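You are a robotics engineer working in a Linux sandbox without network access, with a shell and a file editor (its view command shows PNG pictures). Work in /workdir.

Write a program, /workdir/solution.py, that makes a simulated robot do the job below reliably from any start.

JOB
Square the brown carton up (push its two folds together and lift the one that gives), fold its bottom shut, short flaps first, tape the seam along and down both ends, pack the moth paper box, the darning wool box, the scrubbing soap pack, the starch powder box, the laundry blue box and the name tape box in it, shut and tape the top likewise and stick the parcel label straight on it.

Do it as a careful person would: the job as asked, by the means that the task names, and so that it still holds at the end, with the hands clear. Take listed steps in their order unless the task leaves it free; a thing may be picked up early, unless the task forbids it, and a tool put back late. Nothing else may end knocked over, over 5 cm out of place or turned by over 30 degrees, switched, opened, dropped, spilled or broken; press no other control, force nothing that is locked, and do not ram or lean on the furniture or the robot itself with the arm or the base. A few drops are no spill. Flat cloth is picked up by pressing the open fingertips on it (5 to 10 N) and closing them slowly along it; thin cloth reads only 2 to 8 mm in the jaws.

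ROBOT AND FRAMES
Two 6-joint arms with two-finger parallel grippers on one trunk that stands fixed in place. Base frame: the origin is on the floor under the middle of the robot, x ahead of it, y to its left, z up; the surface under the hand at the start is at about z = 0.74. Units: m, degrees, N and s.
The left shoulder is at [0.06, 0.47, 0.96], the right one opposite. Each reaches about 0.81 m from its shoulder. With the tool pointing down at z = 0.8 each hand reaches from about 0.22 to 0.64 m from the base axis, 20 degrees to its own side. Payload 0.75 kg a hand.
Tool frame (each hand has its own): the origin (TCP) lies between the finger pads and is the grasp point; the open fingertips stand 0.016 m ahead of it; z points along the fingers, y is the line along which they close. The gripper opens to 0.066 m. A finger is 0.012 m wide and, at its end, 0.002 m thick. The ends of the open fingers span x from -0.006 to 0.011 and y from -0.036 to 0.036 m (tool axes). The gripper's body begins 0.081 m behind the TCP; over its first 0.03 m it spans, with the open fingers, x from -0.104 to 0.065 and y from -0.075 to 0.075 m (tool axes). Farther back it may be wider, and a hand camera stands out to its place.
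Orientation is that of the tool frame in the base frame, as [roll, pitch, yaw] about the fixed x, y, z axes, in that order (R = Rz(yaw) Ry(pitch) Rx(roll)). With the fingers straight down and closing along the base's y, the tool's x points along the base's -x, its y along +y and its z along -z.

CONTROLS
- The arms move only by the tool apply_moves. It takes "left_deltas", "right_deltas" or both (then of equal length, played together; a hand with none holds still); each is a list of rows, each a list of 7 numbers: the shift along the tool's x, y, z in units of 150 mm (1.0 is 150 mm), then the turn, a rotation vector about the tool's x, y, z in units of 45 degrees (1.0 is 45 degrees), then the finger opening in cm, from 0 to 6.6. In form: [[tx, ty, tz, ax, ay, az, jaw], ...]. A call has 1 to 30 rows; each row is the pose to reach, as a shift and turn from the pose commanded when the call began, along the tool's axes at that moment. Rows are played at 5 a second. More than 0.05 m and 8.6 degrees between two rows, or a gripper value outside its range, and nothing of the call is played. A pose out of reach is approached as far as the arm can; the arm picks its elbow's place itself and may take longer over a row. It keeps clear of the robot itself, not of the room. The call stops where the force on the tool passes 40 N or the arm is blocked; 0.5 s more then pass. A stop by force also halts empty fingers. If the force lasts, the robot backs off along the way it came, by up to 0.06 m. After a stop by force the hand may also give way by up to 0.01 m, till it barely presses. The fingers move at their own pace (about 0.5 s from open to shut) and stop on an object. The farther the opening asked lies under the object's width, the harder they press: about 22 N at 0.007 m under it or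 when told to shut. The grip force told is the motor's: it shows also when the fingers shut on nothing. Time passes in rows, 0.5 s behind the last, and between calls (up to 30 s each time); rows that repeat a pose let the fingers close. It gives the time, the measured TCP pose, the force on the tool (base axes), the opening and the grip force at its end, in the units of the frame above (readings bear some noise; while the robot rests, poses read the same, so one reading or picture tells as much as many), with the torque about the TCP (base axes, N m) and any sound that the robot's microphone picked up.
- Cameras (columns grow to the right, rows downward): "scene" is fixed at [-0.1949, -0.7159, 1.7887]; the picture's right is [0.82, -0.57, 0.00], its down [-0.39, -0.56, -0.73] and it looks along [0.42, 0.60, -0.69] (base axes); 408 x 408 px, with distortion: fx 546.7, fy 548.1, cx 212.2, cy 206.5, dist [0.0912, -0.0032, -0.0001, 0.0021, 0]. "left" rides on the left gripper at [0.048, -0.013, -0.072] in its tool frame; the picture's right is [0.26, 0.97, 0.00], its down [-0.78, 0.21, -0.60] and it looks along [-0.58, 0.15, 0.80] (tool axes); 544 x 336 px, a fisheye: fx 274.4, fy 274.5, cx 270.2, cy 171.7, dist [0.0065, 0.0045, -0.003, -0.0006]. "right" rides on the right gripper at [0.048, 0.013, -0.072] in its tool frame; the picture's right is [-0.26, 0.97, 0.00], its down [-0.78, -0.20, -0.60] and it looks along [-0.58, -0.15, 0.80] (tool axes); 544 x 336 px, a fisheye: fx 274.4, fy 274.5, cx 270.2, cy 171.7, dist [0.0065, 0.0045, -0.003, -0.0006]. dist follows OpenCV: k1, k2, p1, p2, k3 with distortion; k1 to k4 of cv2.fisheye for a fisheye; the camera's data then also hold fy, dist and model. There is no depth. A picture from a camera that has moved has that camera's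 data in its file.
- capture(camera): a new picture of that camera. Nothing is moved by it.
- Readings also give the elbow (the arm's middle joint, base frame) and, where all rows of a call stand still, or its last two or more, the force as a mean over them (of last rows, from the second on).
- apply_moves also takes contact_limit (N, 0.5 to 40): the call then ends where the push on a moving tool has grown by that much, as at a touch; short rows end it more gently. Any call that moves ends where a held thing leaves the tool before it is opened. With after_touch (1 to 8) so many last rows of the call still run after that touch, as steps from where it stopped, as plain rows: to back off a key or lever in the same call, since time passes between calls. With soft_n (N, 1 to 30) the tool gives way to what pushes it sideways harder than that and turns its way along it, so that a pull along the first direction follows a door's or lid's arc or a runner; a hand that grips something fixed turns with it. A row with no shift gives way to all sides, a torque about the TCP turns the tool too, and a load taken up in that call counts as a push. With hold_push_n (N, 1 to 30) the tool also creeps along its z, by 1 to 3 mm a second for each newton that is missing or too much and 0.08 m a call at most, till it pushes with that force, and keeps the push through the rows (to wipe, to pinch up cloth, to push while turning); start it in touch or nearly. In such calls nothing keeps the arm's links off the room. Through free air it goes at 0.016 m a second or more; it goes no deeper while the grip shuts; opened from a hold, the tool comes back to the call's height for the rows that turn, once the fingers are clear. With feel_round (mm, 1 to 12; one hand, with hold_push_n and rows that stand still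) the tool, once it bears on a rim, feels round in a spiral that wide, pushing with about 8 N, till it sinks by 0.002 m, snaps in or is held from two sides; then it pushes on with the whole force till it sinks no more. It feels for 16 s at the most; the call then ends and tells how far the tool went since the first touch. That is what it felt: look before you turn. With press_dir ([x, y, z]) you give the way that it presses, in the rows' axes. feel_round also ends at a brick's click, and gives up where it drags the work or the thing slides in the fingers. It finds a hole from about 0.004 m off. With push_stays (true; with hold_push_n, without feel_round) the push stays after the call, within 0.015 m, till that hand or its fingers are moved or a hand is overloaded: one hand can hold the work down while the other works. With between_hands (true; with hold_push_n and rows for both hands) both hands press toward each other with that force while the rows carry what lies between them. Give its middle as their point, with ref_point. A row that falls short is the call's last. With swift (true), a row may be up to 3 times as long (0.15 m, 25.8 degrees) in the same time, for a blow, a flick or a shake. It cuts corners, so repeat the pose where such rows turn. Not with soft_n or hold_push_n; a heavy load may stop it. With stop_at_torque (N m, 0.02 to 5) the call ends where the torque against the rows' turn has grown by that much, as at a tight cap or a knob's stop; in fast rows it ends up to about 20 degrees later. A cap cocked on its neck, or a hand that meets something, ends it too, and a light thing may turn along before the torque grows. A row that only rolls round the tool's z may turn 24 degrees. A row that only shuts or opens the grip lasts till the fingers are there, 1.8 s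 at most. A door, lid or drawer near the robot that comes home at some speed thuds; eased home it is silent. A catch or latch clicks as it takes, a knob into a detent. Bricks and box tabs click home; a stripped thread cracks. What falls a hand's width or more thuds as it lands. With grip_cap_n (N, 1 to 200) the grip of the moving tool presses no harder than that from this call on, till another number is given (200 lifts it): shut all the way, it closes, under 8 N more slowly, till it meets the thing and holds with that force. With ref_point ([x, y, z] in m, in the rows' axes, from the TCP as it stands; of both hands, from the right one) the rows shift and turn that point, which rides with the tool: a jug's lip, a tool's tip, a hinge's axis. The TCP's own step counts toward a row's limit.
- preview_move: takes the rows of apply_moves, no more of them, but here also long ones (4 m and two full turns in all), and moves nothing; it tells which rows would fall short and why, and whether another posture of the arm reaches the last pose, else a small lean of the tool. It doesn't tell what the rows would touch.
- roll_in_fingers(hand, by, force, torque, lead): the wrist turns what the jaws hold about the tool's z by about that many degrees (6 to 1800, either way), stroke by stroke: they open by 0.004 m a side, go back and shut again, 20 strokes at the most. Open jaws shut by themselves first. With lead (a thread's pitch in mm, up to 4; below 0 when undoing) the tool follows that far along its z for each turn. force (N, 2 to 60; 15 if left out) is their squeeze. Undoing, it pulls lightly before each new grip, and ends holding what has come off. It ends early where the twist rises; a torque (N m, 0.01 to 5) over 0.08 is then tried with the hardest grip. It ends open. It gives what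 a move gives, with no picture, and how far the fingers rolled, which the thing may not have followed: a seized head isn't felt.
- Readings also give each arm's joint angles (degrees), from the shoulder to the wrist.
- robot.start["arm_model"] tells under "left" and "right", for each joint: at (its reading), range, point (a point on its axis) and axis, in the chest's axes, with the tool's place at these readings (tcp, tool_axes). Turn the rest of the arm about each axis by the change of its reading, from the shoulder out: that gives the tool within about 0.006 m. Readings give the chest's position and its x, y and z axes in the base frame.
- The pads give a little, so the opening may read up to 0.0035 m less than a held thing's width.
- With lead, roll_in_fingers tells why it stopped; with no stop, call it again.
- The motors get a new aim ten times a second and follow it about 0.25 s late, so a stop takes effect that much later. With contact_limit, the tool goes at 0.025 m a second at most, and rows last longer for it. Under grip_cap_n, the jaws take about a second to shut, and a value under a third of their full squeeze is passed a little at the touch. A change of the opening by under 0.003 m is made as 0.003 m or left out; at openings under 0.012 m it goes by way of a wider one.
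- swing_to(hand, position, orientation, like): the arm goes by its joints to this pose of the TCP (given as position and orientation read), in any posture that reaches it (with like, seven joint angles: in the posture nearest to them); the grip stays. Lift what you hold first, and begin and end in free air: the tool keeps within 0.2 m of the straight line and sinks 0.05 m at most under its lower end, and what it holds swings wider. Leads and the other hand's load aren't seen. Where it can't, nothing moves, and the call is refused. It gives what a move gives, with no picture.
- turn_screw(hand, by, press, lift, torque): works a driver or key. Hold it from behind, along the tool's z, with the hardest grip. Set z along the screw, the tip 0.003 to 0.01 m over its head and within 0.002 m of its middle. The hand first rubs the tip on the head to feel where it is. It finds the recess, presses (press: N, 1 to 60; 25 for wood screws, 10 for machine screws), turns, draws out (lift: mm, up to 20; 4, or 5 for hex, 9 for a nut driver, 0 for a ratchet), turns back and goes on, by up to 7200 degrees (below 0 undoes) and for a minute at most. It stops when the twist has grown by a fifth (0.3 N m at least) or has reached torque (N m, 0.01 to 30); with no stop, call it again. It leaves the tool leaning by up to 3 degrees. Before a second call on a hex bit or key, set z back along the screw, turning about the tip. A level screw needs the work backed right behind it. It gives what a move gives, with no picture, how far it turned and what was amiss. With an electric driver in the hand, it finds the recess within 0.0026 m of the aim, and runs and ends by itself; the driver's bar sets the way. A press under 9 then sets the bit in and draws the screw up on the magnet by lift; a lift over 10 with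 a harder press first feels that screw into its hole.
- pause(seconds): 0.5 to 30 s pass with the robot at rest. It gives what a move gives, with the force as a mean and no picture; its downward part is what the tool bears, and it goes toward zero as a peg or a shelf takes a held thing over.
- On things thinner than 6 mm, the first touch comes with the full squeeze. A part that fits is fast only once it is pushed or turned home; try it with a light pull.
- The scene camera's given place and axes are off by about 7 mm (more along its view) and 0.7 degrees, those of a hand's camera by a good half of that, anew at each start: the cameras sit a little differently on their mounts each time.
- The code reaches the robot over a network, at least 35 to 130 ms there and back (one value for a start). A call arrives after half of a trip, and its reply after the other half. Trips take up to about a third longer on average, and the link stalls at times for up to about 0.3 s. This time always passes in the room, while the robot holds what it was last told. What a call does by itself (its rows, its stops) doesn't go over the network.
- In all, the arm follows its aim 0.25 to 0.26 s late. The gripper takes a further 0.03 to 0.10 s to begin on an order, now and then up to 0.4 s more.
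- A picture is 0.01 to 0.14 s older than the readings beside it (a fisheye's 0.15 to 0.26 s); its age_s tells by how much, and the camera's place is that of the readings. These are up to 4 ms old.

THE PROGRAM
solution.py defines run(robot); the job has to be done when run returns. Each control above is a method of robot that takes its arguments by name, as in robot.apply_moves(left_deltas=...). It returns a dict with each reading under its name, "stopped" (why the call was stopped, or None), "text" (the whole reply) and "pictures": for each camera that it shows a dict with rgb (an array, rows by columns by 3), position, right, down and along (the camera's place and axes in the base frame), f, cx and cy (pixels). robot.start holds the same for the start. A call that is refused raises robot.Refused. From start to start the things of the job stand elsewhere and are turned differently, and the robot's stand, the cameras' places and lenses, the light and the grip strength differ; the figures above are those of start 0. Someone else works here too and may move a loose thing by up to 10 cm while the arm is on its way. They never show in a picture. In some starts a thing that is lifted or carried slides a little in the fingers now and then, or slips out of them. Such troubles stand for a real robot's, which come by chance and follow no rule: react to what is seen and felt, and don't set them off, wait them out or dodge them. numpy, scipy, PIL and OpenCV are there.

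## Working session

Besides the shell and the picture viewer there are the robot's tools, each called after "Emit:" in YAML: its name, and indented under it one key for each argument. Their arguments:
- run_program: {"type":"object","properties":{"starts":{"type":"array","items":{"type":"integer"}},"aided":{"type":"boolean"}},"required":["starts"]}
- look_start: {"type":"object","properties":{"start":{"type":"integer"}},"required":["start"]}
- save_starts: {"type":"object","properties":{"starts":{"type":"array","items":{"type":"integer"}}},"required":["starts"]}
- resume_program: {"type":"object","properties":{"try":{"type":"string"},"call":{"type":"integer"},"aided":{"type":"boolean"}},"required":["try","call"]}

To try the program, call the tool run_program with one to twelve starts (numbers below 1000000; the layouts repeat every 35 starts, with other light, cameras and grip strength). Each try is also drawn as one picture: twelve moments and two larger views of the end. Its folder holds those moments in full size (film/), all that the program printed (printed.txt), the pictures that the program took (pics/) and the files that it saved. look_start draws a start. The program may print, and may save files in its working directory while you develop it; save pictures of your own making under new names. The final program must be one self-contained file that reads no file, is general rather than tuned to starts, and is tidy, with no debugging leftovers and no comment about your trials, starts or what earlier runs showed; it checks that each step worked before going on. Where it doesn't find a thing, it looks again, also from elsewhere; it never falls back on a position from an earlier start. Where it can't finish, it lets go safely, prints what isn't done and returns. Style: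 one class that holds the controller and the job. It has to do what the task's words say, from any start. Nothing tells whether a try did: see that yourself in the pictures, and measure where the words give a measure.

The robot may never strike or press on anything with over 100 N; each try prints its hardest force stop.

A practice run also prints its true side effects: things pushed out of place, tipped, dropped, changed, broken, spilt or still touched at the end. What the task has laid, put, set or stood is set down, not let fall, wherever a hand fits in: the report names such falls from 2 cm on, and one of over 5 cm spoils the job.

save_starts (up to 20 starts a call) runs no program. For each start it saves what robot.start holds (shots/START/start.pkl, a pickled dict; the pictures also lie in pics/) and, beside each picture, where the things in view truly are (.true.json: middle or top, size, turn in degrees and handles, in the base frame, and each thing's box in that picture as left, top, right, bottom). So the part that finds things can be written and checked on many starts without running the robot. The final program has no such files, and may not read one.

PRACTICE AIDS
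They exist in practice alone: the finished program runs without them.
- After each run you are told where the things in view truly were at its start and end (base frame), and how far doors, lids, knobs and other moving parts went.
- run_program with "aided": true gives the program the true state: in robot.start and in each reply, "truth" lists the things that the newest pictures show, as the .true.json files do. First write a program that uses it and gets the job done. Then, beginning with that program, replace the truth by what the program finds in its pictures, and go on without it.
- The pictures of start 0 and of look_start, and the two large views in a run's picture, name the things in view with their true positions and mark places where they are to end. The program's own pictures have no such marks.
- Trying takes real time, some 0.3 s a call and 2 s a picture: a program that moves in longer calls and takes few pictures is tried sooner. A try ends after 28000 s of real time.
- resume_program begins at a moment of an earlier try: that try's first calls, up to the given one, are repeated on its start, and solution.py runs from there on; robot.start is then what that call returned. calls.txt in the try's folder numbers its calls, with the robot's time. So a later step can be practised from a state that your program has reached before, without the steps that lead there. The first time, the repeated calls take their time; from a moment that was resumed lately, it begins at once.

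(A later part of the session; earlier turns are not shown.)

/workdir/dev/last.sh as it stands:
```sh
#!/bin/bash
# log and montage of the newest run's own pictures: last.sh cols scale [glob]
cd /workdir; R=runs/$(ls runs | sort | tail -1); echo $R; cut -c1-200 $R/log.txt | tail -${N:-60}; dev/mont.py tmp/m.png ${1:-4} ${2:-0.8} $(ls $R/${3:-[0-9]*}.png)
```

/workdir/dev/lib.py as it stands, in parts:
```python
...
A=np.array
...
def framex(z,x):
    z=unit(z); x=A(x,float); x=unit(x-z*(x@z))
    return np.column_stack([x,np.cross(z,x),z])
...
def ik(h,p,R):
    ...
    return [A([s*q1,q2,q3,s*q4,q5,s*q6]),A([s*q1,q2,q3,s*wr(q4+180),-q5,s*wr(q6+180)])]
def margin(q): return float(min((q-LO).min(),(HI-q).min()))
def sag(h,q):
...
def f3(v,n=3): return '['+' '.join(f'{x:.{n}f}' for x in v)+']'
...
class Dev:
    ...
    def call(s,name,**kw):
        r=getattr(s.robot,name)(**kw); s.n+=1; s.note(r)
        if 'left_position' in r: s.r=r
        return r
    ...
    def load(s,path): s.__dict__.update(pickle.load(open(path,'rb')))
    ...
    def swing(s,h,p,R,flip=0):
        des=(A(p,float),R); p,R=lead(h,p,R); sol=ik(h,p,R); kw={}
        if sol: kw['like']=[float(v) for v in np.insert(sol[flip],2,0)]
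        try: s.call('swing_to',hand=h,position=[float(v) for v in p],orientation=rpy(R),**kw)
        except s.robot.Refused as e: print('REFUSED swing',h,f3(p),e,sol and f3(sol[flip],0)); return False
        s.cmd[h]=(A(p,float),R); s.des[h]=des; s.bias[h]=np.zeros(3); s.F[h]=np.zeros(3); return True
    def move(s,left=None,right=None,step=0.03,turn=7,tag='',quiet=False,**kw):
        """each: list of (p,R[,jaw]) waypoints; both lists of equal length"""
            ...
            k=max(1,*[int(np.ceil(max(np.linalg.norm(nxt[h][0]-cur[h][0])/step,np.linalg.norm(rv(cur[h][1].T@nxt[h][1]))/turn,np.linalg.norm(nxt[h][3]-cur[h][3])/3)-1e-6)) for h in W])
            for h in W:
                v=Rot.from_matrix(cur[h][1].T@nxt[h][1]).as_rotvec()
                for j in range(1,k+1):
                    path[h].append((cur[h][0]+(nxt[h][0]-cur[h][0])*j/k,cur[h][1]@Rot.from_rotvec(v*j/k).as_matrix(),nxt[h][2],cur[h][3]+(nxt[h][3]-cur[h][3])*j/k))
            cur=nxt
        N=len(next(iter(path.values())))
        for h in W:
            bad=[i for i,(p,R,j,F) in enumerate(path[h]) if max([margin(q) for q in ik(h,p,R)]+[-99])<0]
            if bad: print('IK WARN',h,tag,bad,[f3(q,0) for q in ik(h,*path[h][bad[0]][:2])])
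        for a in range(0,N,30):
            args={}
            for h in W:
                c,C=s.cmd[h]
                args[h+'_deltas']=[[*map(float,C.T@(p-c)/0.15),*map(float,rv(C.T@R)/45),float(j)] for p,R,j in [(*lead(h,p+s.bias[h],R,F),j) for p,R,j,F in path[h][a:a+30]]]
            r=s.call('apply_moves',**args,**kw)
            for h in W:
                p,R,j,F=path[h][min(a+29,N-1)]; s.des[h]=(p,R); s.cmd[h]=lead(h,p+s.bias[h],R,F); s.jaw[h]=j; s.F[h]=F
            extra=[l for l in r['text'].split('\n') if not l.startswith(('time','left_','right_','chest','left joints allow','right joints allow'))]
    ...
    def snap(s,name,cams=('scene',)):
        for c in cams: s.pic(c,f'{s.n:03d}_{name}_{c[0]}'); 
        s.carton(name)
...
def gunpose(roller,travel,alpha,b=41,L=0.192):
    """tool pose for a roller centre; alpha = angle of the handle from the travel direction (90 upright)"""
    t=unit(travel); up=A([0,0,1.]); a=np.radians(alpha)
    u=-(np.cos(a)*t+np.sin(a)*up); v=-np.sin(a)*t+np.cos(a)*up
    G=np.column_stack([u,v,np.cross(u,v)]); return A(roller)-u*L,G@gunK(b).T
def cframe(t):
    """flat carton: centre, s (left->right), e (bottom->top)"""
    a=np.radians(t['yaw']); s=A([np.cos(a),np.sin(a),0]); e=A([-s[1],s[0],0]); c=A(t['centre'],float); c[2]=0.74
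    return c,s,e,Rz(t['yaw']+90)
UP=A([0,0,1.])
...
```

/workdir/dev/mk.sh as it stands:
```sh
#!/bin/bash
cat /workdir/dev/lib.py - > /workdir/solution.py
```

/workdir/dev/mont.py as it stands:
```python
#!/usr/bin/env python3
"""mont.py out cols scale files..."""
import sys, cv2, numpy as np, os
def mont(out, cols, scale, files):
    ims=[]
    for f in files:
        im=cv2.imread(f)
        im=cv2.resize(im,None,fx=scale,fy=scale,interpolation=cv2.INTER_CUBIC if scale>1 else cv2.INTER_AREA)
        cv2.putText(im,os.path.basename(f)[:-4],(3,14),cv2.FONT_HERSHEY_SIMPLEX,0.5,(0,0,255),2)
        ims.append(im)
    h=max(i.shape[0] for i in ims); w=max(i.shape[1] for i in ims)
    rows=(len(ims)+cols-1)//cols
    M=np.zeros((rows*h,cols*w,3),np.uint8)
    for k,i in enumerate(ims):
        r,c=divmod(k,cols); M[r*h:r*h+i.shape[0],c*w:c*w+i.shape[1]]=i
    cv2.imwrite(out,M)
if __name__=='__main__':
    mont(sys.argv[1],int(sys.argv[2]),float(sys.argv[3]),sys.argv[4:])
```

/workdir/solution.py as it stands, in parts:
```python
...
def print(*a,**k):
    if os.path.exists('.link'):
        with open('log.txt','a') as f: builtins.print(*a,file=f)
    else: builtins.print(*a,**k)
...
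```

Emit:
resume_program:
  try: "019_start5"
  call: 57
  aided: true

```text
start 5: the program ran to its end; ended at 92 s after 12 calls; force stops 0; side effects: none; picture: runs/020_start5/film.png
truly, at the start (base frame, m): brown carton middle [0.403, 0.074, 0.742], turned -79.0 degrees; moth paper box middle [0.477, 0.498, 0.752], turned 127.0 degrees; brown carton inside top [0.359, 0.066, 0.828], turned -79.0 degrees; darning wool box middle [0.687, 0.393, 0.755], turned 31.0 degrees; scrubbing soap pack middle [0.443, 0.347, 0.757], turned 75.0 degrees; starch powder box middle [0.604, 0.106, 0.759], turned -163.0 degrees; laundry blue box middle [0.366, 0.48, 0.755], turned -98.0 degrees; name tape box middle [0.585, 0.244, 0.753], turned 147.0 degrees; parcel label middle [0.446, -0.499, 0.815], turned -71.0 degrees; brown carton front bottom flap middle [0.311, 0.057, 0.742], turned to 0.0 degrees (shut 90.0, open 0.0); brown carton left bottom flap middle [0.308, 0.092, 0.749], turned to 0.0 degrees (shut 90.0, open 0.0); brown carton back bottom flap middle [0.342, -0.11, 0.752], turned to 0.0 degrees (shut 90.0, open 0.0); brown carton left wall middle [0.396, 0.109, 0.749], turned to 2.0 degrees (shut 90.0, open 0.0); brown carton back wall middle [0.434, -0.093, 0.752], turned to 178.0 degrees (shut 90.0, open 0.0); brown carton left top flap middle [0.485, 0.125, 0.749], turned to 0.0 degrees (shut 90.0, open 0.0); brown carton front top flap middle [0.495, 0.092, 0.742], turned to 0.0 degrees (shut 90.0, open 0.0)
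truly, at the end (base frame, m): brown carton middle [0.432, 0.071, 0.742], turned -88.0 degrees; moth paper box middle [0.477, 0.498, 0.752], turned 127.0 degrees; darning wool box middle [0.687, 0.393, 0.755], turned 31.0 degrees; scrubbing soap pack middle [0.443, 0.347, 0.757], turned 75.0 degrees; starch powder box middle [0.636, 0.107, 0.759], turned -168.0 degrees; laundry blue box middle [0.366, 0.48, 0.755], turned -98.0 degrees; name tape box middle [0.585, 0.244, 0.753], turned 147.0 degrees; parcel label middle [0.446, -0.499, 0.815], turned -71.0 degrees; brown carton left bottom flap middle [0.338, 0.162, 0.825], turned to 0.8 degrees (shut 90.0, open 0.0); brown carton left wall middle [0.428, 0.166, 0.825], turned to 71.2 degrees (shut 90.0, open 0.0); brown carton front bottom flap middle [0.338, 0.068, 0.742], turned to 0.3 degrees (shut 90.0, open 0.0); brown carton right bottom flap middle [0.348, -0.08, 0.824], turned to 1.1 degrees (shut 90.0, open 0.0); brown carton right wall middle [0.437, -0.078, 0.824], turned to 71.2 degrees (shut 90.0, open 0.0); brown carton left top flap middle [0.518, 0.169, 0.825], turned to -0.0 degrees (shut 90.0, open 0.0); brown carton back bottom flap middle [0.34, 0.013, 0.907], turned to -1.1 degrees (shut 90.0, open 0.0); brown carton right top flap middle [0.527, -0.074, 0.823], turned to -0.0 degrees (shut 90.0, open 0.0)
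truly, parts that move: brown carton front bottom flap turns from 90 (shut) to 0 (open) degrees: 0 at the start, -1.6 to 1.3 on the way, 0.3 at the end; brown carton left bottom flap turns from 90 (shut) to 0 (open) degrees: 0 at the start, 0 to 9.9 on the way, 0.8 at the end; brown carton back bottom flap turns from 90 (shut) to 0 (open) degrees: 0 at the start, -4.1 to 0 on the way, -1.1 at the end; brown carton left wall turns from 90 (shut) to 0 (open) degrees: 2 at the start, 2 to 135 on the way, 71.2 at the end; brown carton back wall turns from 90 (shut) to 0 (open) degrees: 178 at the start, 45 to 178 on the way, 108.8 at the end; brown carton left top flap turns from 90 (shut) to 0 (open) degrees: 0 at the start, 0 to 0 on the way, -0 at the end; brown carton front top flap turns from 90 (shut) to 0 (open) degrees: 0 at the start, 0 to 0 on the way, 0 at the end; brown carton right bottom flap turns from 90 (shut) to 0 (open) degrees: 0.4 at the start, 0.4 to 7 on the way, 1.1 at the end
```

```bash
cd /workdir; dev/last.sh 3 0.9
```

```text
runs/020_start5
58  R p[0.350 -0.085 0.924] e[-8 5 -4] r[0 0 0] F[1 1 4] w0.0  
   T f C[0.432 0.071 0.742] yaw-88.0 tilt0 babo=-1 bawa=99 frbo=0 lebo=1 lewa=81 ribo=1 rito=-0 riwa=81
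60  R p[0.353 -0.127 0.913] e[-6 3 -10] r[-0 0 0] F[4 2 -1] w0.0  
   T f C[0.432 0.071 0.742] yaw-88.0 tilt0 babo=-1 bawa=109 frbo=0 lebo=1 lewa=71 ribo=1 rito=-0 riwa=71
62  R p[0.355 -0.168 0.904] e[-6 2 -9] r[-0 0 0] F[3 3 1] w0.0  
   T f C[0.432 0.071 0.742] yaw-88.0 tilt0 babo=-1 bawa=109 frbo=0 lebo=1 lewa=71 ribo=1 rito=-0 riwa=71
64  R p[0.357 -0.207 0.890] e[-5 3 -8] r[-0 0 -0] F[3 3 -2] w0.0  
   T f C[0.432 0.071 0.742] yaw-88.0 tilt0 babo=-1 frbo=0 lebo=1 leto=-0 lewa=71 ribo=1 rito=-0 riwa=71
66  R p[0.359 -0.248 0.872] e[-5 2 -6] r[-0 0 -0] F[2 1 -0] w0.0  
   T f C[0.432 0.071 0.742] yaw-88.0 tilt0 babo=-1 frbo=0 lebo=1 leto=-0 lewa=71 ribo=1 rito=-0 riwa=71
   T g C[0.432 0.071 0.742] yaw-88.0 tilt0 babo=-1 frbo=0 lebo=1 leto=-0 lewa=71 ribo=1 rito=-0 riwa=71
```

```bash
cd /workdir
ls pics | head; for r in 003_start6 004_start9 005_start36 007_start36 008_start36 009_start36 010_start36; do echo $r $(ls runs/$r/*.png | xargs -n1 basename); done
```

```text
003_start6
004_start9 film.png
005_start36 002_a_l.png 003_a_s.png 005_b_l.png 006_b_s.png 008_c_l.png 009_c_r.png 011_d_l.png 012_d_r.png 014_e_l.png 015_e_s.png 020_bo_r.png 023_bo_r.png 027_bl_l.png 029_bl_l.png 032_g_r.png 034_g_r.png 035_g_r.png 037_g_r.png 039_g_r.png 042_g_r.png 044_g_r.png film.png
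007_start36 003_a_s.png 004_a_l.png 005_a_r.png 012_b_s.png 013_b_l.png 014_b_r.png 020_c_s.png 021_c_r.png 023_d4_s.png 025_d8_s.png 027_d14_s.png 029_d22_s.png 031_d30_s.png 033_d40_s.png 034_e_r.png 035_e_l.png 037_f_s.png 039_f_s.png film.png
008_start36 003_a_r.png 006_b_r.png 008_c_r.png 010_d_r.png 011_d_l.png 013_d_r.png film.png
009_start36 015_a_r.png 017_b_r.png 018_b_l.png 020_c_r.png 022_d_r.png 024_e_r.png 025_e_l.png 027_f_r.png 028_f_l.png 029_f_s.png film.png
010_start36 032_a_l.png 036_b_l.png 038_c_l.png 040_c_l.png 042_c_l.png 044_c_l.png 046_d_l.png 048_d_l.png 050_d_l.png 052_e_l.png 054_f_l.png 055_f_s.png film.pngls: cannot access 'runs/003_start6/*.png': No such file or directory
basename: missing operand
Try 'basename --help' for more information.
```

```bash
cd /workdir; dev/mont.py tmp/m.png 2 1.6 runs/005_start36/020_bo_r.png runs/005_start36/023_bo_r.png runs/005_start36/034_g_r.png runs/005_start36/039_g_r.png runs/009_start36/028_f_l.png runs/010_start36/040_c_l.png
```

```text
(no output)
```

View /workdir/tmp/m.png

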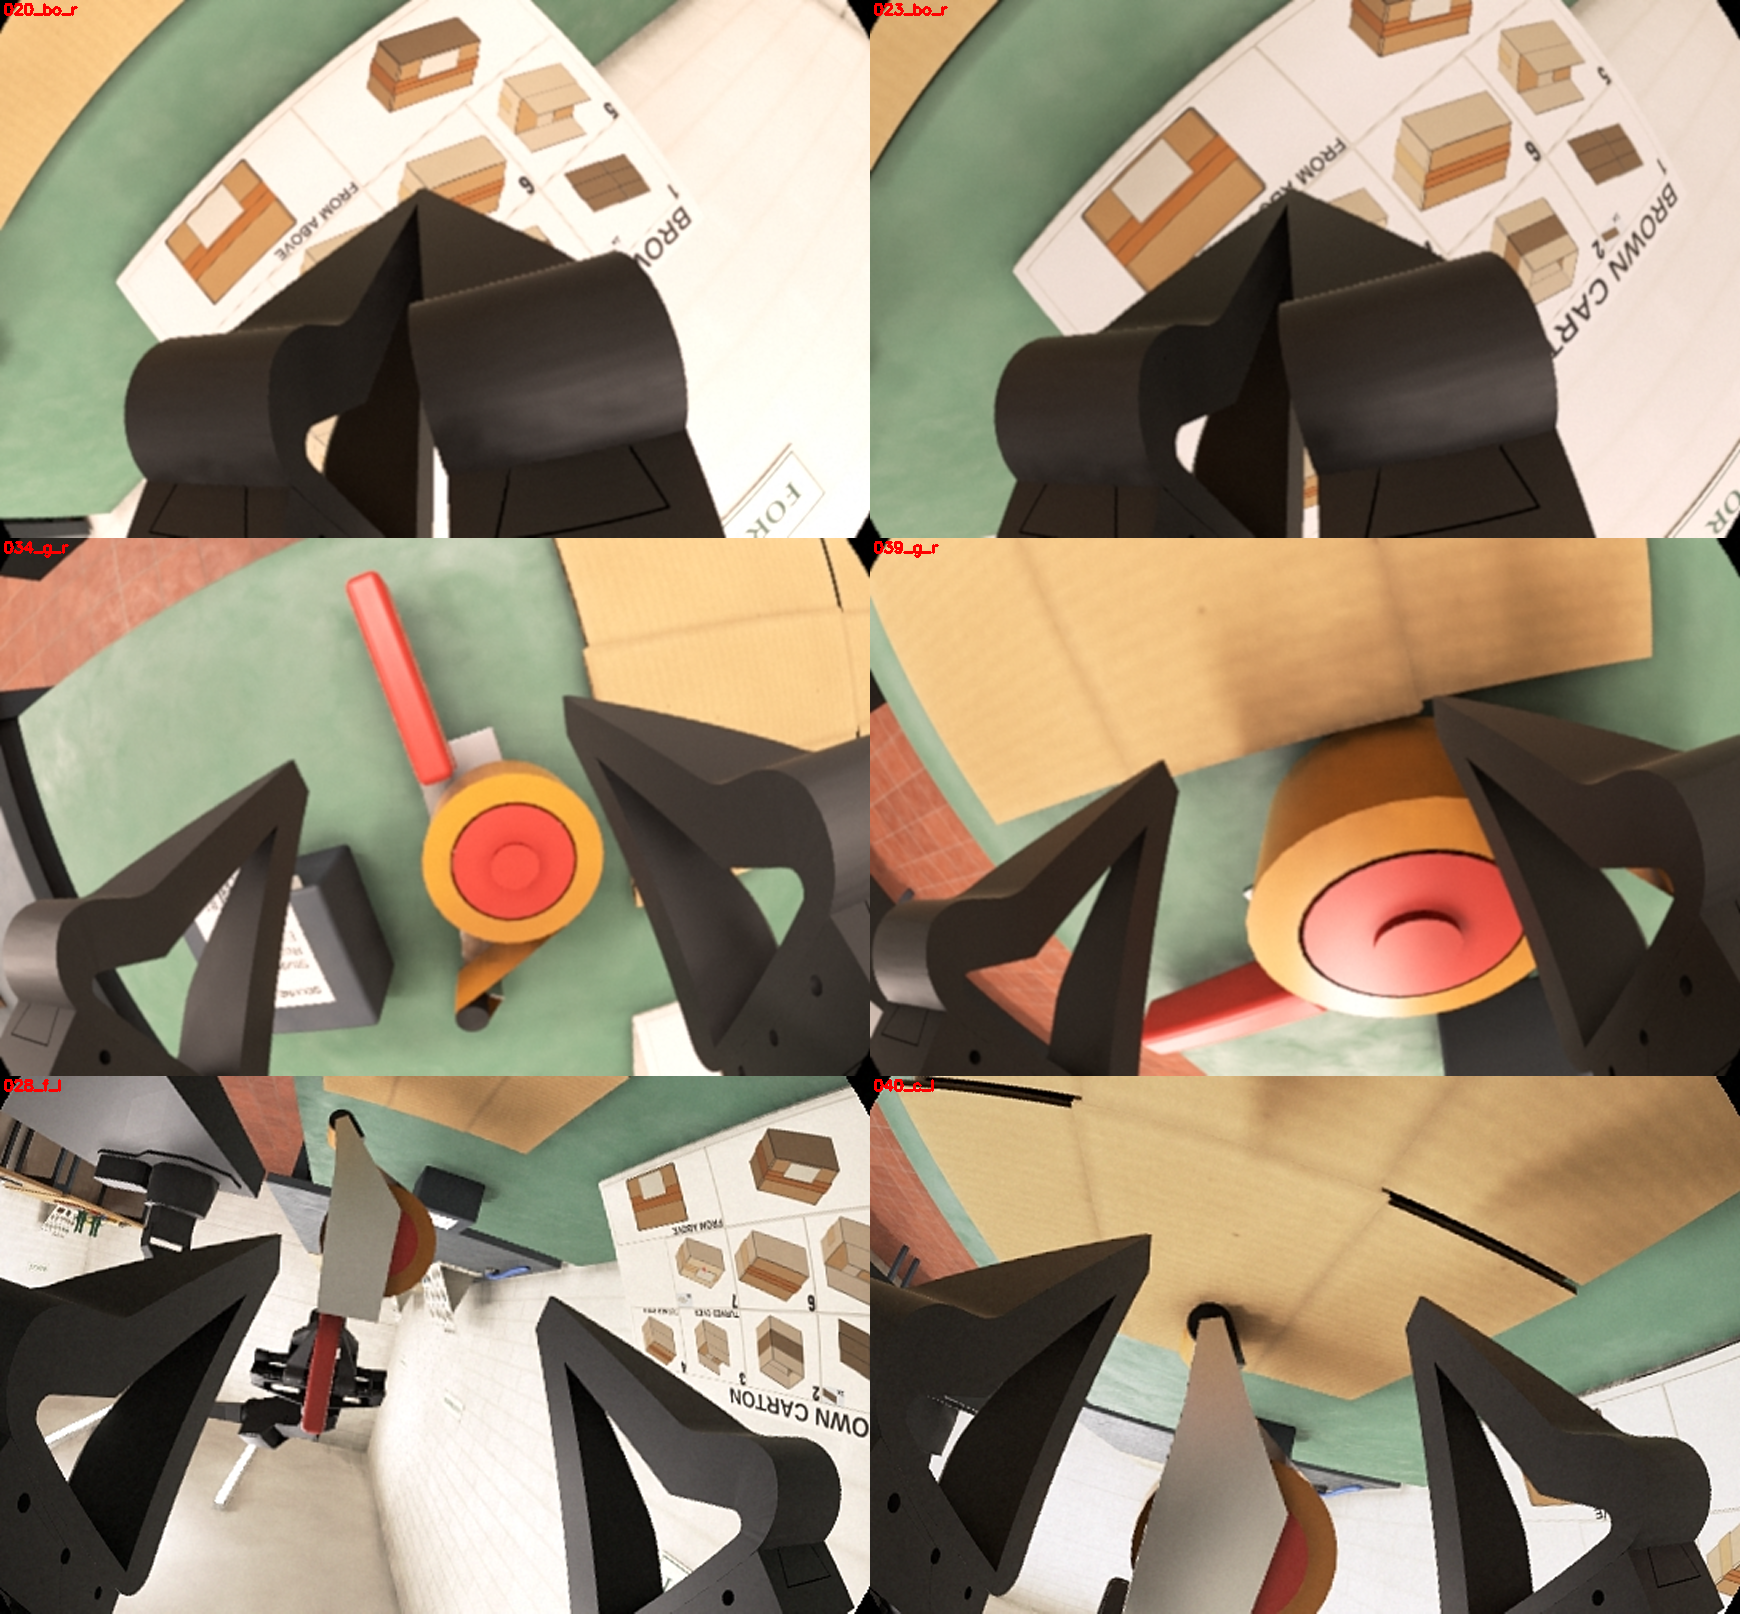

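```bash
cd /workdir; dev/mk.sh <<'E'
def run(robot):
    d=Dev(robot); d.load('/workdir/runs/019_start5/a.state'); d.r=robot.start
    c,s,e,Y=cframe(d.T['brown carton'])
    p0=d.des['right'][0]; t0=np.radians(92)
    arc=lambda t:p0+0.17*(s*(np.cos(np.radians(t))-np.cos(t0))+UP*(np.sin(np.radians(t))-np.sin(t0)))
    def test(tag):
        d.move(right=[(arc(t)+s*0.004,None,None,(0,0,0)) for t in range(90,19,-10)],step=0.02,quiet=True); d.snap(tag)
        d.move(right=[(arc(t),None,None,-s*3) for t in range(22,93,10)],step=0.015,quiet=True); d.snap('up')
    test('t0')
    test('t1')
    for i in range(3): d.call('pause',seconds=30)
    test('t90')
E
```

```text
(no output)
```

Emit:
resume_program:
  try: "019_start5"
  call: 35
  aided: true

```text
start 5: the program ran to its end; ended at 145 s after 15 calls; force stops 0; side effects: none; picture: runs/021_start5/film.png
truly, at the start (base frame, m): brown carton middle [0.403, 0.074, 0.742], turned -79.0 degrees; moth paper box middle [0.477, 0.498, 0.752], turned 127.0 degrees; brown carton inside top [0.359, 0.066, 0.828], turned -79.0 degrees; darning wool box middle [0.687, 0.393, 0.755], turned 31.0 degrees; scrubbing soap pack middle [0.443, 0.347, 0.757], turned 75.0 degrees; starch powder box middle [0.604, 0.106, 0.759], turned -163.0 degrees; laundry blue box middle [0.366, 0.48, 0.755], turned -98.0 degrees; name tape box middle [0.585, 0.244, 0.753], turned 147.0 degrees; parcel label middle [0.446, -0.499, 0.815], turned -71.0 degrees; brown carton front bottom flap middle [0.311, 0.057, 0.742], turned to 0.0 degrees (shut 90.0, open 0.0); brown carton left bottom flap middle [0.308, 0.092, 0.749], turned to 0.0 degrees (shut 90.0, open 0.0); brown carton back bottom flap middle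 [0.342, -0.11, 0.752], turned to 0.0 degrees (shut 90.0, open 0.0); brown carton left wall middle [0.396, 0.109, 0.749], turned to 2.0 degrees (shut 90.0, open 0.0); brown carton back wall middle [0.434, -0.093, 0.752], turned to 178.0 degrees (shut 90.0, open 0.0); brown carton left top flap middle [0.485, 0.125, 0.749], turned to 0.0 degrees (shut 90.0, open 0.0); brown carton front top flap middle [0.495, 0.092, 0.742], turned to 0.0 degrees (shut 90.0, open 0.0)
truly, at the end (base frame, m): brown carton middle [0.418, 0.088, 0.742], turned -85.0 degrees; moth paper box middle [0.477, 0.498, 0.752], turned 127.0 degrees; brown carton inside top [0.374, 0.084, 0.828], turned -85.0 degrees; darning wool box middle [0.687, 0.393, 0.755], turned 31.0 degrees; scrubbing soap pack middle [0.443, 0.347, 0.757], turned 75.0 degrees; starch powder box middle [0.604, 0.106, 0.759], turned -163.0 degrees; laundry blue box middle [0.366, 0.48, 0.755], turned -98.0 degrees; name tape box middle [0.585, 0.244, 0.753], turned 147.0 degrees; parcel label middle [0.446, -0.499, 0.815], turned -71.0 degrees; brown carton left bottom flap middle [0.325, 0.123, 0.782], turned to 0.8 degrees (shut 90.0, open 0.0); brown carton back bottom flap middle [0.339, -0.073, 0.82], turned to -1.1 degrees (shut 90.0, open 0.0); brown carton left wall middle [0.414, 0.132, 0.782], turned to 25.6 degrees (shut 90.0, open 0.0); brown carton front bottom flap middle [0.325, 0.079, 0.742], turned to 0.4 degrees (shut 90.0, open 0.0); brown carton back wall middle [0.432, -0.065, 0.819], turned to 154.4 degrees (shut 90.0, open 0.0); brown carton left top flap middle [0.504, 0.14, 0.782], turned to 0.0 degrees (shut 90.0, open 0.0); brown carton back top flap middle [0.526, -0.056, 0.819], turned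 to 0.0 degrees (shut 90.0, open 0.0)
truly, parts that move: brown carton front bottom flap turns from 90 (shut) to 0 (open) degrees: 0 at the start, -0.1 to 0.4 on the way, 0.4 at the end; brown carton left bottom flap turns from 90 (shut) to 0 (open) degrees: 0 at the start, 0 to 4.1 on the way, 0.8 at the end; brown carton back bottom flap turns from 90 (shut) to 0 (open) degrees: 0 at the start, -1.9 to 0 on the way, -1.1 at the end; brown carton left wall turns from 90 (shut) to 0 (open) degrees: 2 at the start, 2 to 91.1 on the way, 25.6 at the end; brown carton back wall turns from 90 (shut) to 0 (open) degrees: 178 at the start, 88.9 to 178 on the way, 154.4 at the end; brown carton left top flap turns from 90 (shut) to 0 (open) degrees: 0 at the start, 0 to 0 on the way, 0 at the end; brown carton front top flap turns from 90 (shut) to 0 (open) degrees: 0 at the start, 0 to 0 on the way, 0 at the end; brown carton right bottom flap turns from 90 (shut) to 0 (open) degrees: 0.4 at the start, 0.4 to 2.1 on the way, 1 at the end
```

```bash
cd /workdir; dev/last.sh 3 0.9
```

```text
runs/021_start5
   T t0 C[0.418 0.085 0.742] yaw-84.0 tilt0 babo=-1 bawa=155 frbo=0 in[0.374 0.081 0.828] y-84 lebo=1 lewa=25 ribo=1 riwa=25
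   T up C[0.418 0.087 0.742] yaw-85.0 tilt0 babo=-1 bawa=154 frbo=0 in[0.374 0.083 0.828] y-85 lebo=1 lewa=26 ribo=1 riwa=26
   T t1 C[0.418 0.087 0.742] yaw-85.0 tilt0 babo=-1 bawa=154 frbo=0 in[0.374 0.083 0.828] y-85 lebo=1 lewa=26 ribo=1 riwa=26
   T up C[0.418 0.088 0.742] yaw-85.0 tilt0 babo=-1 bawa=154 frbo=0 in[0.374 0.084 0.828] y-85 lebo=1 lewa=26 ribo=1 riwa=26
   T t90 C[0.418 0.088 0.742] yaw-85.0 tilt0 babo=-1 bawa=154 frbo=0 in[0.374 0.084 0.828] y-85 lebo=1 lewa=26 ribo=1 riwa=26
   T up C[0.418 0.088 0.742] yaw-85.0 tilt0 babo=-1 bawa=154 frbo=0 in[0.374 0.084 0.828] y-85 lebo=1 lewa=26 ribo=1 riwa=26
```

```bash
cd /workdir
tail -25 runs/010_start36/solution.py; cat runs/010_start36/printed.txt | cut -c1-160 | head -50; python3 -c "
import pickle
s=pickle.load(open('runs/009_start36/vert.state','rb')); print(s.keys()); print(s['des'])"
```

```text
        for c in cams: s.pic(c,f'{s.n:03d}_{name}_{c[0]}'); 
        s.carton(name)
DOWN=frame([0,0,-1],[0,1,0])
def gunK(b=41):
    b=np.radians(b); u=A([-np.cos(b),0,np.sin(b)]); v=A([0,1.,0]); return np.column_stack([u,v,np.cross(u,v)])
def gunpose(roller,travel,alpha,b=41,L=0.192):
    """tool pose for a roller centre; alpha = angle of the handle from the travel direction (90 upright)"""
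    t=unit(travel); up=A([0,0,1.]); a=np.radians(alpha)
    u=-(np.cos(a)*t+np.sin(a)*up); v=-np.sin(a)*t+np.cos(a)*up
    G=np.column_stack([u,v,np.cross(u,v)]); return A(roller)-u*L,G@gunK(b).T
def run(robot):
    d=Dev(robot); d.load('/workdir/runs/009_start36/vert.state'); d.r=robot.start
    d.swing('left',[0.47,0.04,0.80],framex([0,-0.5,-0.86],[0,0.86,-0.5]))
    T=[-1,0,0]; y=-0.11
    d.move(right=gunpose([0.53,y,0.80],T,80)); d.snap('a',['left'])
    for z in (0.775,0.765,0.755):
        d.move(right=gunpose([0.53,y,z],T,80),step=0.005)
    d.snap('b',['left'])
    for x in (0.51,0.48,0.45,0.42):
        d.move(right=gunpose([x,y,0.755],T,80),step=0.005); d.snap('c',['left'])
    d.save('laid')
    for a in (100,115,130):
        d.move(right=gunpose([0.42,y,0.76],T,a),step=0.01,turn=3); d.snap('d',['left'])
    d.move(right=gunpose([0.41,y,0.80],T,130),step=0.005,turn=3); d.snap('e',['left'])
    d.move(right=gunpose([0.39,y,0.84],T,130),step=0.005,turn=3); d.snap('f',['left','scene'])
32  right p[0.492 -0.114 0.984] e[-4 -4 -5] r[-0.8 0.9 -0.1] F[-3.3 -2.1 -4.3] M[-0.02 0.15 0.02] w0.0217 g20.0 q[27 24 84 52 52 86]  
   T a in[0.405 0.085 0.828] G[0.521 -0.120 0.936] yaw-1.0 tilt90 h[[0.493, -0.119, 1.027]] lewa=2 frto=0 leto=0 frbo=0 bawa=178 lebo=0 bato=0
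34  right p[0.497 -0.112 0.967] e[0 -2 3] r[-0.2 -0.1 -0.0] F[0.6 0.5 -2.4] M[-0.04 0.18 0.03] w0.0217 g20.0 q[27 26 86 54 50 82]  
35  right p[0.497 -0.112 0.958] e[1 -2 4] r[-0.1 -0.2 -0.2] F[1.1 0.4 -2.1] M[-0.02 0.18 0.07] w0.0217 g19.6 q[27 26 86 56 49 80]  
36  right p[0.499 -0.110 0.957] e[2 -0 13] r[1.0 -0.7 -0.5] F[0.3 -0.8 3.4] M[-0.10 0.22 0.02] w0.0217 g19.9 q[27 26 87 58 48 79]  
   T b in[0.405 0.082 0.833] G[0.530 -0.116 0.910] yaw8.0 tilt92 h[[0.499, -0.116, 1.0]] lewa=2 frto=0 leto=0 frbo=0 bawa=178 lebo=0 bato=0
38  right p[0.487 -0.113 0.957] e[10 -3 13] r[1.5 -1.1 -1.3] F[3.7 0.5 6.7] M[0.17 -0.04 0.00] w0.0217 g20.6 q[27 24 92 60 46 76]  
   T c in[0.405 0.082 0.833] G[0.518 -0.118 0.910] yaw8.0 tilt92 h[[0.487, -0.119, 1.0]] lewa=2 frto=0 leto=0 frbo=0 bawa=178 lebo=0 bato=0
40  right p[0.456 -0.112 0.957] e[9 -2 13] r[1.5 -1.2 -1.3] F[4.3 1.3 5.6] M[0.20 -0.07 -0.03] w0.0217 g19.9 q[29 19 99 62 43 74]  
   T c in[0.405 0.082 0.833] G[0.487 -0.118 0.910] yaw8.0 tilt92 h[[0.456, -0.118, 1.0]] lewa=2 frto=-0 leto=0 frbo=-0 bawa=178 lebo=0 bato=0
42  right p[0.426 -0.111 0.957] e[9 -1 13] r[1.6 -1.3 -1.2] F[3.0 0.5 7.1] M[0.11 -0.03 0.00] w0.0217 g19.6 q[31 15 105 65 40 72]  
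   T c in[0.405 0.082 0.833] G[0.457 -0.116 0.910] yaw8.0 tilt92 h[[0.426, -0.117, 1.0]] lewa=2 frto=-0 leto=0 frbo=-0 bawa=178 lebo=0 bato=0
44  right p[0.397 -0.110 0.958] e[10 0 14] r[1.6 -0.8 -1.3] F[2.9 0.5 8.6] M[0.09 0.00 0.03] w0.0217 g19.5 q[34 11 111 67 37 71]  
   T c in[0.405 0.082 0.833] G[0.428 -0.115 0.910] yaw8.0 tilt92 h[[0.398, -0.115, 1.0]] lewa=2 frto=-0 leto=0 frbo=-0 bawa=178 lebo=0 bato=0
CHECKPOINT laid call 45
46  right p[0.449 -0.111 0.946] e[-4 -1 -3] r[-0.5 -0.2 0.5] F[-3.8 -2.2 -4.4] M[0.05 -0.01 0.01] w0.0217 g20.1 q[27 27 87 55 61 94]  
   T d in[0.405 0.085 0.828] G[0.459 -0.116 0.894] yaw179.0 tilt90 h[[0.462, -0.115, 0.989]] lewa=2 frto=-0 leto=0 bawa=178 frbo=-0 lebo=0 bato=0
48  right p[0.498 -0.111 0.932] e[-3 -1 -2] r[-0.6 -0.6 0.5] F[-5.9 -2.7 -4.4] M[0.02 -0.13 0.01] w0.0217 g19.8 q[23 43 63 54 78 109]  
   T d in[0.405 0.085 0.828] G[0.492 -0.116 0.881] yaw180.0 tilt90 h[[0.519, -0.116, 0.973]] lewa=2 frto=-0 leto=0 bawa=178 frbo=-0 lebo=0 bato=0
IK WARN right  [5] []
50  right p[0.538 -0.111 0.888] e[-6 -1 -19] r[-1.7 0.8 0.5] F[-5.3 -1.5 -4.2] M[-0.01 -0.26 0.02] w0.0217 g19.5 q[21 71 20 58 98 133]  
   T d in[0.405 0.085 0.828] G[0.515 -0.118 0.845] yaw-179.0 tilt89 h[[0.566, -0.116, 0.926]] lewa=2 frto=-0 leto=0 bawa=178 frbo=-0 bato=0 lebo=0
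IK WARN right  [0, 1] []
52  right p[0.533 -0.112 0.926] e[-0 -2 -21] r[-1.2 0.8 0.0] F[4.6 2.2 -6.5] M[-0.02 -0.27 0.03] w0.0217 g19.4 q[21 65 26 59 98 134]  
   T e in[0.405 0.085 0.828] G[0.509 -0.118 0.881] yaw-179.0 tilt89 h[[0.56, -0.118, 0.961]] lewa=2 frto=-0 leto=0 bawa=178 frbo=-0 lebo=0 bato=0
54  right p[0.517 -0.114 0.970] e[4 -4 -17] r[-1.1 0.7 -0.2] F[9.4 3.2 -5.3] M[-0.07 -0.17 0.07] w0.0217 g19.4 q[21 55 37 59 96 133]  
   T f in[0.405 0.085 0.828] G[0.493 -0.120 0.924] yaw-180.0 tilt89 h[[0.544, -0.12, 1.005]] lewa=2 frto=-0 leto=0 bawa=178 frbo=-0 lebo=0 bato=0
dict_keys(['n', 'T', 'des', 'cmd', 'jaw', 'last'])
{'left': (array([0.42, 0.22, 1.  ]), array([[ 0. ,  1. ,  0. ],
       [ 0.6,  0. , -0.8],
       [-0.8,  0. , -0.6]])), 'right': (array([ 0.40035472, -0.09829398,  1.042     ]), array([[ 6.41349553e-17,  1.00000000e+00, -2.88131371e-16],
       [ 6.42787610e-01,  1.34787151e-16,  7.66044443e-01],
       [ 7.66044443e-01, -1.26829933e-17, -6.42787610e-01]]))}
```

```bash
cd /workdir; dev/mk.sh <<'E'
def run(robot):
    d=Dev(robot); d.load('/workdir/runs/009_start36/vert.state'); d.r=robot.start
    d.swing('left',[0.42,0.25,0.95],framex([0,-0.7,-0.7],[0,0.7,-0.7]))
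    def stroke(a,b,T,al,tag):
        a=A(a);b=A(b)
        d.move(right=gunpose(a+UP*0.05,T,al),quiet=True); d.move(right=gunpose(a,T,al),step=0.008); d.move(right=gunpose(b,T,al),step=0.01)
        d.snap(tag,['left','scene']); d.move(right=gunpose(b+UP*0.05,T,al),step=0.01); d.snap(tag+'up',['left'])
    stroke([0.335,-0.17,0.755],[0.335,0.0,0.755],[0,1,0],70,'p1')
    stroke([0.335,0.0,0.755],[0.335,-0.12,0.755],[0,1,0],105,'p2')
    d.swing('left',[0.42,0.33,0.95],framex([0,-0.7,-0.7],[0,0.7,-0.7]))
    stroke([0.45,0.12,0.753],[0.35,0.12,0.753],[-1,0.2,0],75,'p3')
E
```

```text
(no output)
```

Emit:
resume_program:
  try: "009_start36"
  call: 30
  aided: true

```text
start 36: the program crashed; ended at 44 s after 9 calls; force stops 0; side effects: post gun is still touched; picture: runs/022_start36/film.png
truly, at the start (base frame, m): brown carton middle [0.45, 0.085, 0.742], turned -90.0 degrees; moth paper box middle [0.516, 0.488, 0.752], turned 122.0 degrees; brown carton inside top [0.405, 0.085, 0.828], turned -90.0 degrees; darning wool box middle [0.688, 0.298, 0.755], turned -20.0 degrees; scrubbing soap pack middle [0.355, 0.29, 0.757], turned 4.0 degrees; starch powder box middle [0.531, 0.26, 0.759], turned -9.0 degrees; laundry blue box middle [0.32, 0.435, 0.755], turned -121.0 degrees; name tape box middle [0.617, 0.175, 0.753], turned 85.0 degrees; parcel label middle [0.51, -0.455, 0.815], turned -90.0 degrees; brown carton back bottom flap middle [0.356, -0.085, 0.752], turned to 0.0 degrees (shut 90.0, open 0.0); brown carton right bottom flap middle [0.36, -0.12, 0.745], turned to -0.0 degrees (shut 90.0, open 0.0); brown carton front bottom flap middle [0.356, 0.085, 0.742], turned to 0.0 degrees (shut 90.0, open 0.0); brown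 carton back wall middle [0.45, -0.085, 0.752], turned to 178.0 degrees (shut 90.0, open 0.0); brown carton left bottom flap middle [0.36, 0.12, 0.749], turned to 0.0 degrees (shut 90.0, open 0.0); brown carton right wall middle [0.45, -0.12, 0.745], turned to 2.0 degrees (shut 90.0, open 0.0); brown carton left wall middle [0.45, 0.12, 0.749], turned to 2.0 degrees (shut 90.0, open 0.0)
truly, at the end (base frame, m): brown carton middle [0.45, 0.085, 0.742], turned -90.0 degrees; moth paper box middle [0.516, 0.488, 0.752], turned 122.0 degrees; brown carton inside top [0.405, 0.085, 0.828], turned -90.0 degrees; darning wool box middle [0.688, 0.298, 0.755], turned -20.0 degrees; scrubbing soap pack middle [0.355, 0.29, 0.757], turned 4.0 degrees; starch powder box middle [0.531, 0.26, 0.759], turned -9.0 degrees; laundry blue box middle [0.32, 0.435, 0.755], turned -121.0 degrees; name tape box middle [0.617, 0.175, 0.753], turned 85.0 degrees; parcel label middle [0.51, -0.455, 0.815], turned -90.0 degrees; red tape gun middle [0.378, -0.126, 0.947], turned -101.0 degrees; brown carton back bottom flap middle [0.356, -0.085, 0.752], turned to 0.0 degrees (shut 90.0, open 0.0); brown carton left wall middle [0.45, 0.12, 0.749], turned to 2.0 degrees (shut 90.0, open 0.0); brown carton right bottom flap middle [0.36, -0.12, 0.745], turned to -0.0 degrees (shut 90.0, open 0.0); brown carton left bottom flap middle [0.36, 0.12, 0.749], turned to 0.0 degrees (shut 90.0, open 0.0); brown carton back wall middle [0.45, -0.085, 0.752], turned to 178.0 degrees (shut 90.0, open 0.0); brown carton right wall middle [0.45, -0.12, 0.745], turned to 2.0 degrees (shut 90.0, open 0.0)
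truly, parts that move: brown carton back bottom flap turns from 90 (shut) to 0 (open) degrees: 0 at the start, 0 to 0 on the way, 0 at the end; brown carton right bottom flap turns from 90 (shut) to 0 (open) degrees: -0 at the start, -0 to -0 on the way, -0 at the end; brown carton front bottom flap turns from 90 (shut) to 0 (open) degrees: 0 at the start, 0 to 0 on the way, 0 at the end; brown carton back wall turns from 90 (shut) to 0 (open) degrees: 178 at the start, 178 to 178 on the way, 178 at the end; brown carton left bottom flap turns from 90 (shut) to 0 (open) degrees: 0 at the start, 0 to 0 on the way, 0 at the end; brown carton right wall turns from 90 (shut) to 0 (open) degrees: 2 at the start, 2 to 2 on the way, 2 at the end; brown carton left wall turns from 90 (shut) to 0 (open) degrees: 2 at the start, 2 to 2 on the way, 2 at the end; brown carton left top flap turns from 90 (shut) to 0 (open) degrees: 0 at the start, 0 to 0 on the way, 0 at the end
Traceback (most recent call last):
  File "solution.py", line 206, in run
    stroke([0.335,0.0,0.755],[0.335,-0.12,0.755],[0,1,0],105,'p2')
    ~~~~~~^^^^^^^^^^^^^^^^^^^^^^^^^^^^^^^^^^^^^^^^^^^^^^^^^^^^^^^^
  File "solution.py", line 203, in stroke
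    d.move(right=gunpose(a+UP*0.05,T,al),quiet=True); d.move(right=gunpose(a,T,al),step=0.008); d.move(right=gunpose(b,T,al),step=0.01)
    ~~~~~~^^^^^^^^^^^^^^^^^^^^^^^^^^^^^^^^^^^^^^^^^^
  File "solution.py", line 142, in move
    r=s.call('apply_moves',**args,**kw)
  File "solution.py", line 100, in call
    r=getattr(s.robot,name)(**kw); s.n+=1; s.note(r)
Refused: row 1 steps farther than a row can; nothing moved
```

```bash
cd /workdir; dev/last.sh 3 1.1
```

```text
runs/022_start36
   >> ['right hand out of reach, approached as far as the arm can: row 6 (row 6: joint 6 at its end (1 is at the shoulder); short by 0.003 m and 3.0 degrees)']
   >> ['right hand out of reach, approached as far as the arm can: row 6 (row 6: joint 6 at its end (1 is at the shoulder); short by 0.008 m and 1.0 degrees)']
33  R p[0.371 -0.104 0.987] e[36 1 52] r[10 9 54] F[1 -0 -2] w21.7  
   >> ['right hand out of reach, approached as far as the arm can: row 2 (row 2: joint 6 at its end (1 is at the shoulder); short by 0.012 m and 1.0 degrees)']
34  R p[0.363 -0.098 0.986] e[28 -164 50] r[11 10 55] F[1 0 -3] w21.7  
   T p1 C[0.450 0.085 0.742] yaw-90.0 tilt0 G[0.378 -0.119 0.933] yaw-97.0 tilt86 h[[0.365, -0.1, 1.025]] babo=0 bawa=178 in[0.405 0.085 0.828] y-90 lebo=0 lewa=2 ribo=-0 riwa=2
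IK WARN right  [2, 3, 4] []
37  R p[0.365 -0.103 0.999] e[30 -169 14] r[8 12 55] F[0 0 -7] w21.7  
   T p1up C[0.450 0.085 0.742] yaw-90.0 tilt0 G[0.378 -0.126 0.947] yaw-101.0 tilt83 h[[0.367, -0.103, 1.038]] babo=0 bawa=178 in[0.405 0.085 0.828] y-90 lebo=0 lewa=2 ribo=-0 riwa=2
```

View /workdir/tmp/m.png

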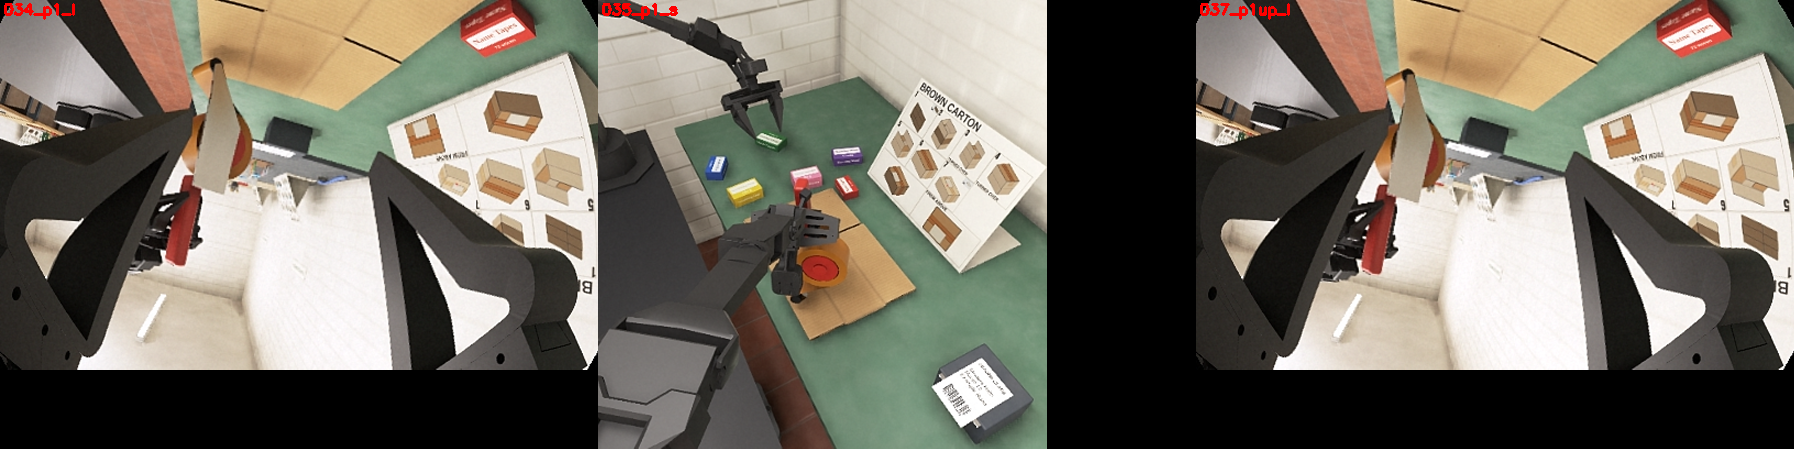

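```bash
cd /workdir; python3 - <<'E'
s=open('dev/lib.py').read()
old=s[s.index("            bad=[i for i,(p,R,j,F)"):s.index("        for a in range(0,N,30):")]
new="""            Q=track(h,s.q(h),[(p,R) for p,R,j,F in path[h]])
            if Q is None or min(margin(q) for q in Q)<0 or np.abs(np.diff(Q,axis=0)).max()>35: print('IK WARN',h,tag,None if Q is None else [f3(q,0) for q in Q[::max(1,len(Q)//3)]])
"""
s=s.replace(old,new)
s=s.replace("def margin(q):","""def near(h,q0,p,R):
    sol=ik(h,p,R)
    if not sol: return None
    sol=[q0+(q-q0+180)%360-180 for q in sol]
    return min(sol,key=lambda q:np.abs(q-q0).sum())
def track(h,q0,poses):
    Q=[q0]
    for p,R in poses:
        q=near(h,Q[-1],p,R)
        if q is None: return None
        Q.append(q)
    return A(Q)
def margin(q):""")
open('dev/lib.py','w').write(s)
E
python3 - <<'E'
import sys; sys.path.insert(0,'/workdir/dev')
from lib import *
for T,al,P in (([0,1,0],70,[(0.335,-0.17),(0.335,0)]),([-0.5,1,0],70,[(0.335,-0.17),(0.335,0)]),([-1,0.2,0],75,[(0.45,0.12),(0.35,0.12)])):
  for p in P:
    print(T,p,[f3(q,0) for q in ik('right',*gunpose([*p,0.76],T,al))])
E
```

```text
[0, 1, 0] (0.335, -0.17) ['[73 22 98 -56 72 -91]', '[73 22 98 124 -72 89]']
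[0, 1, 0] (0.335, 0) ['[78 63 23 -52 96 -116]', '[78 63 23 128 -96 64]']
[-0.5, 1, 0] (0.335, -0.17) ['[75 9 119 -68 50 -95]', '[75 9 119 112 -50 85]']
[-0.5, 1, 0] (0.335, 0) ['[80 37 73 -57 62 -112]', '[80 37 73 123 -62 68]']
[-1, 0.2, 0] (0.45, 0.12) ['[59 42 62 13 26 144]', '[59 42 62 -167 -26 -36]']
[-1, 0.2, 0] (0.35, 0.12) ['[69 33 79 -7 18 169]', '[69 33 79 173 -18 -11]']
```

```bash
cd /workdir; dev/mk.sh <<'E'
def run(robot):
    d=Dev(robot); d.load('/workdir/runs/009_start36/vert.state'); d.r=robot.start
    d.swing('left',[0.42,0.33,0.95],framex([0,-0.7,-0.7],[0,0.7,-0.7]))
    def stroke(a,b,T,al,tag):
        a=A(a);b=A(b)
        d.move(right=gunpose(a+UP*0.05,T,al),quiet=True); d.move(right=gunpose(a,T,al),step=0.008); d.move(right=gunpose(b,T,al),step=0.01)
        d.snap(tag,['left','scene']); d.move(right=gunpose(b+UP*0.05,T,al),step=0.01); d.snap(tag+'up',['left'])
    stroke([0.45,0.12,0.751],[0.35,0.12,0.751],[-1,0,0],80,'p3')
    d.move(right=gunpose([0.36,-0.1,0.9],[-1,0,0],85))
    d.swing('right',*gunpose([0.335,-0.17,0.9],[0,1,0],80))
    d.swing('left',[0.42,0.2,0.9],framex([0,-0.7,-0.7],[0,0.7,-0.7]))
    stroke([0.33,-0.18,0.753],[0.33,-0.02,0.753],[0,1,0],80,'p1')
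    stroke([0.33,0.0,0.753],[0.33,-0.12,0.753],[0,1,0],105,'p2')
E
```

```text
(no output)
```

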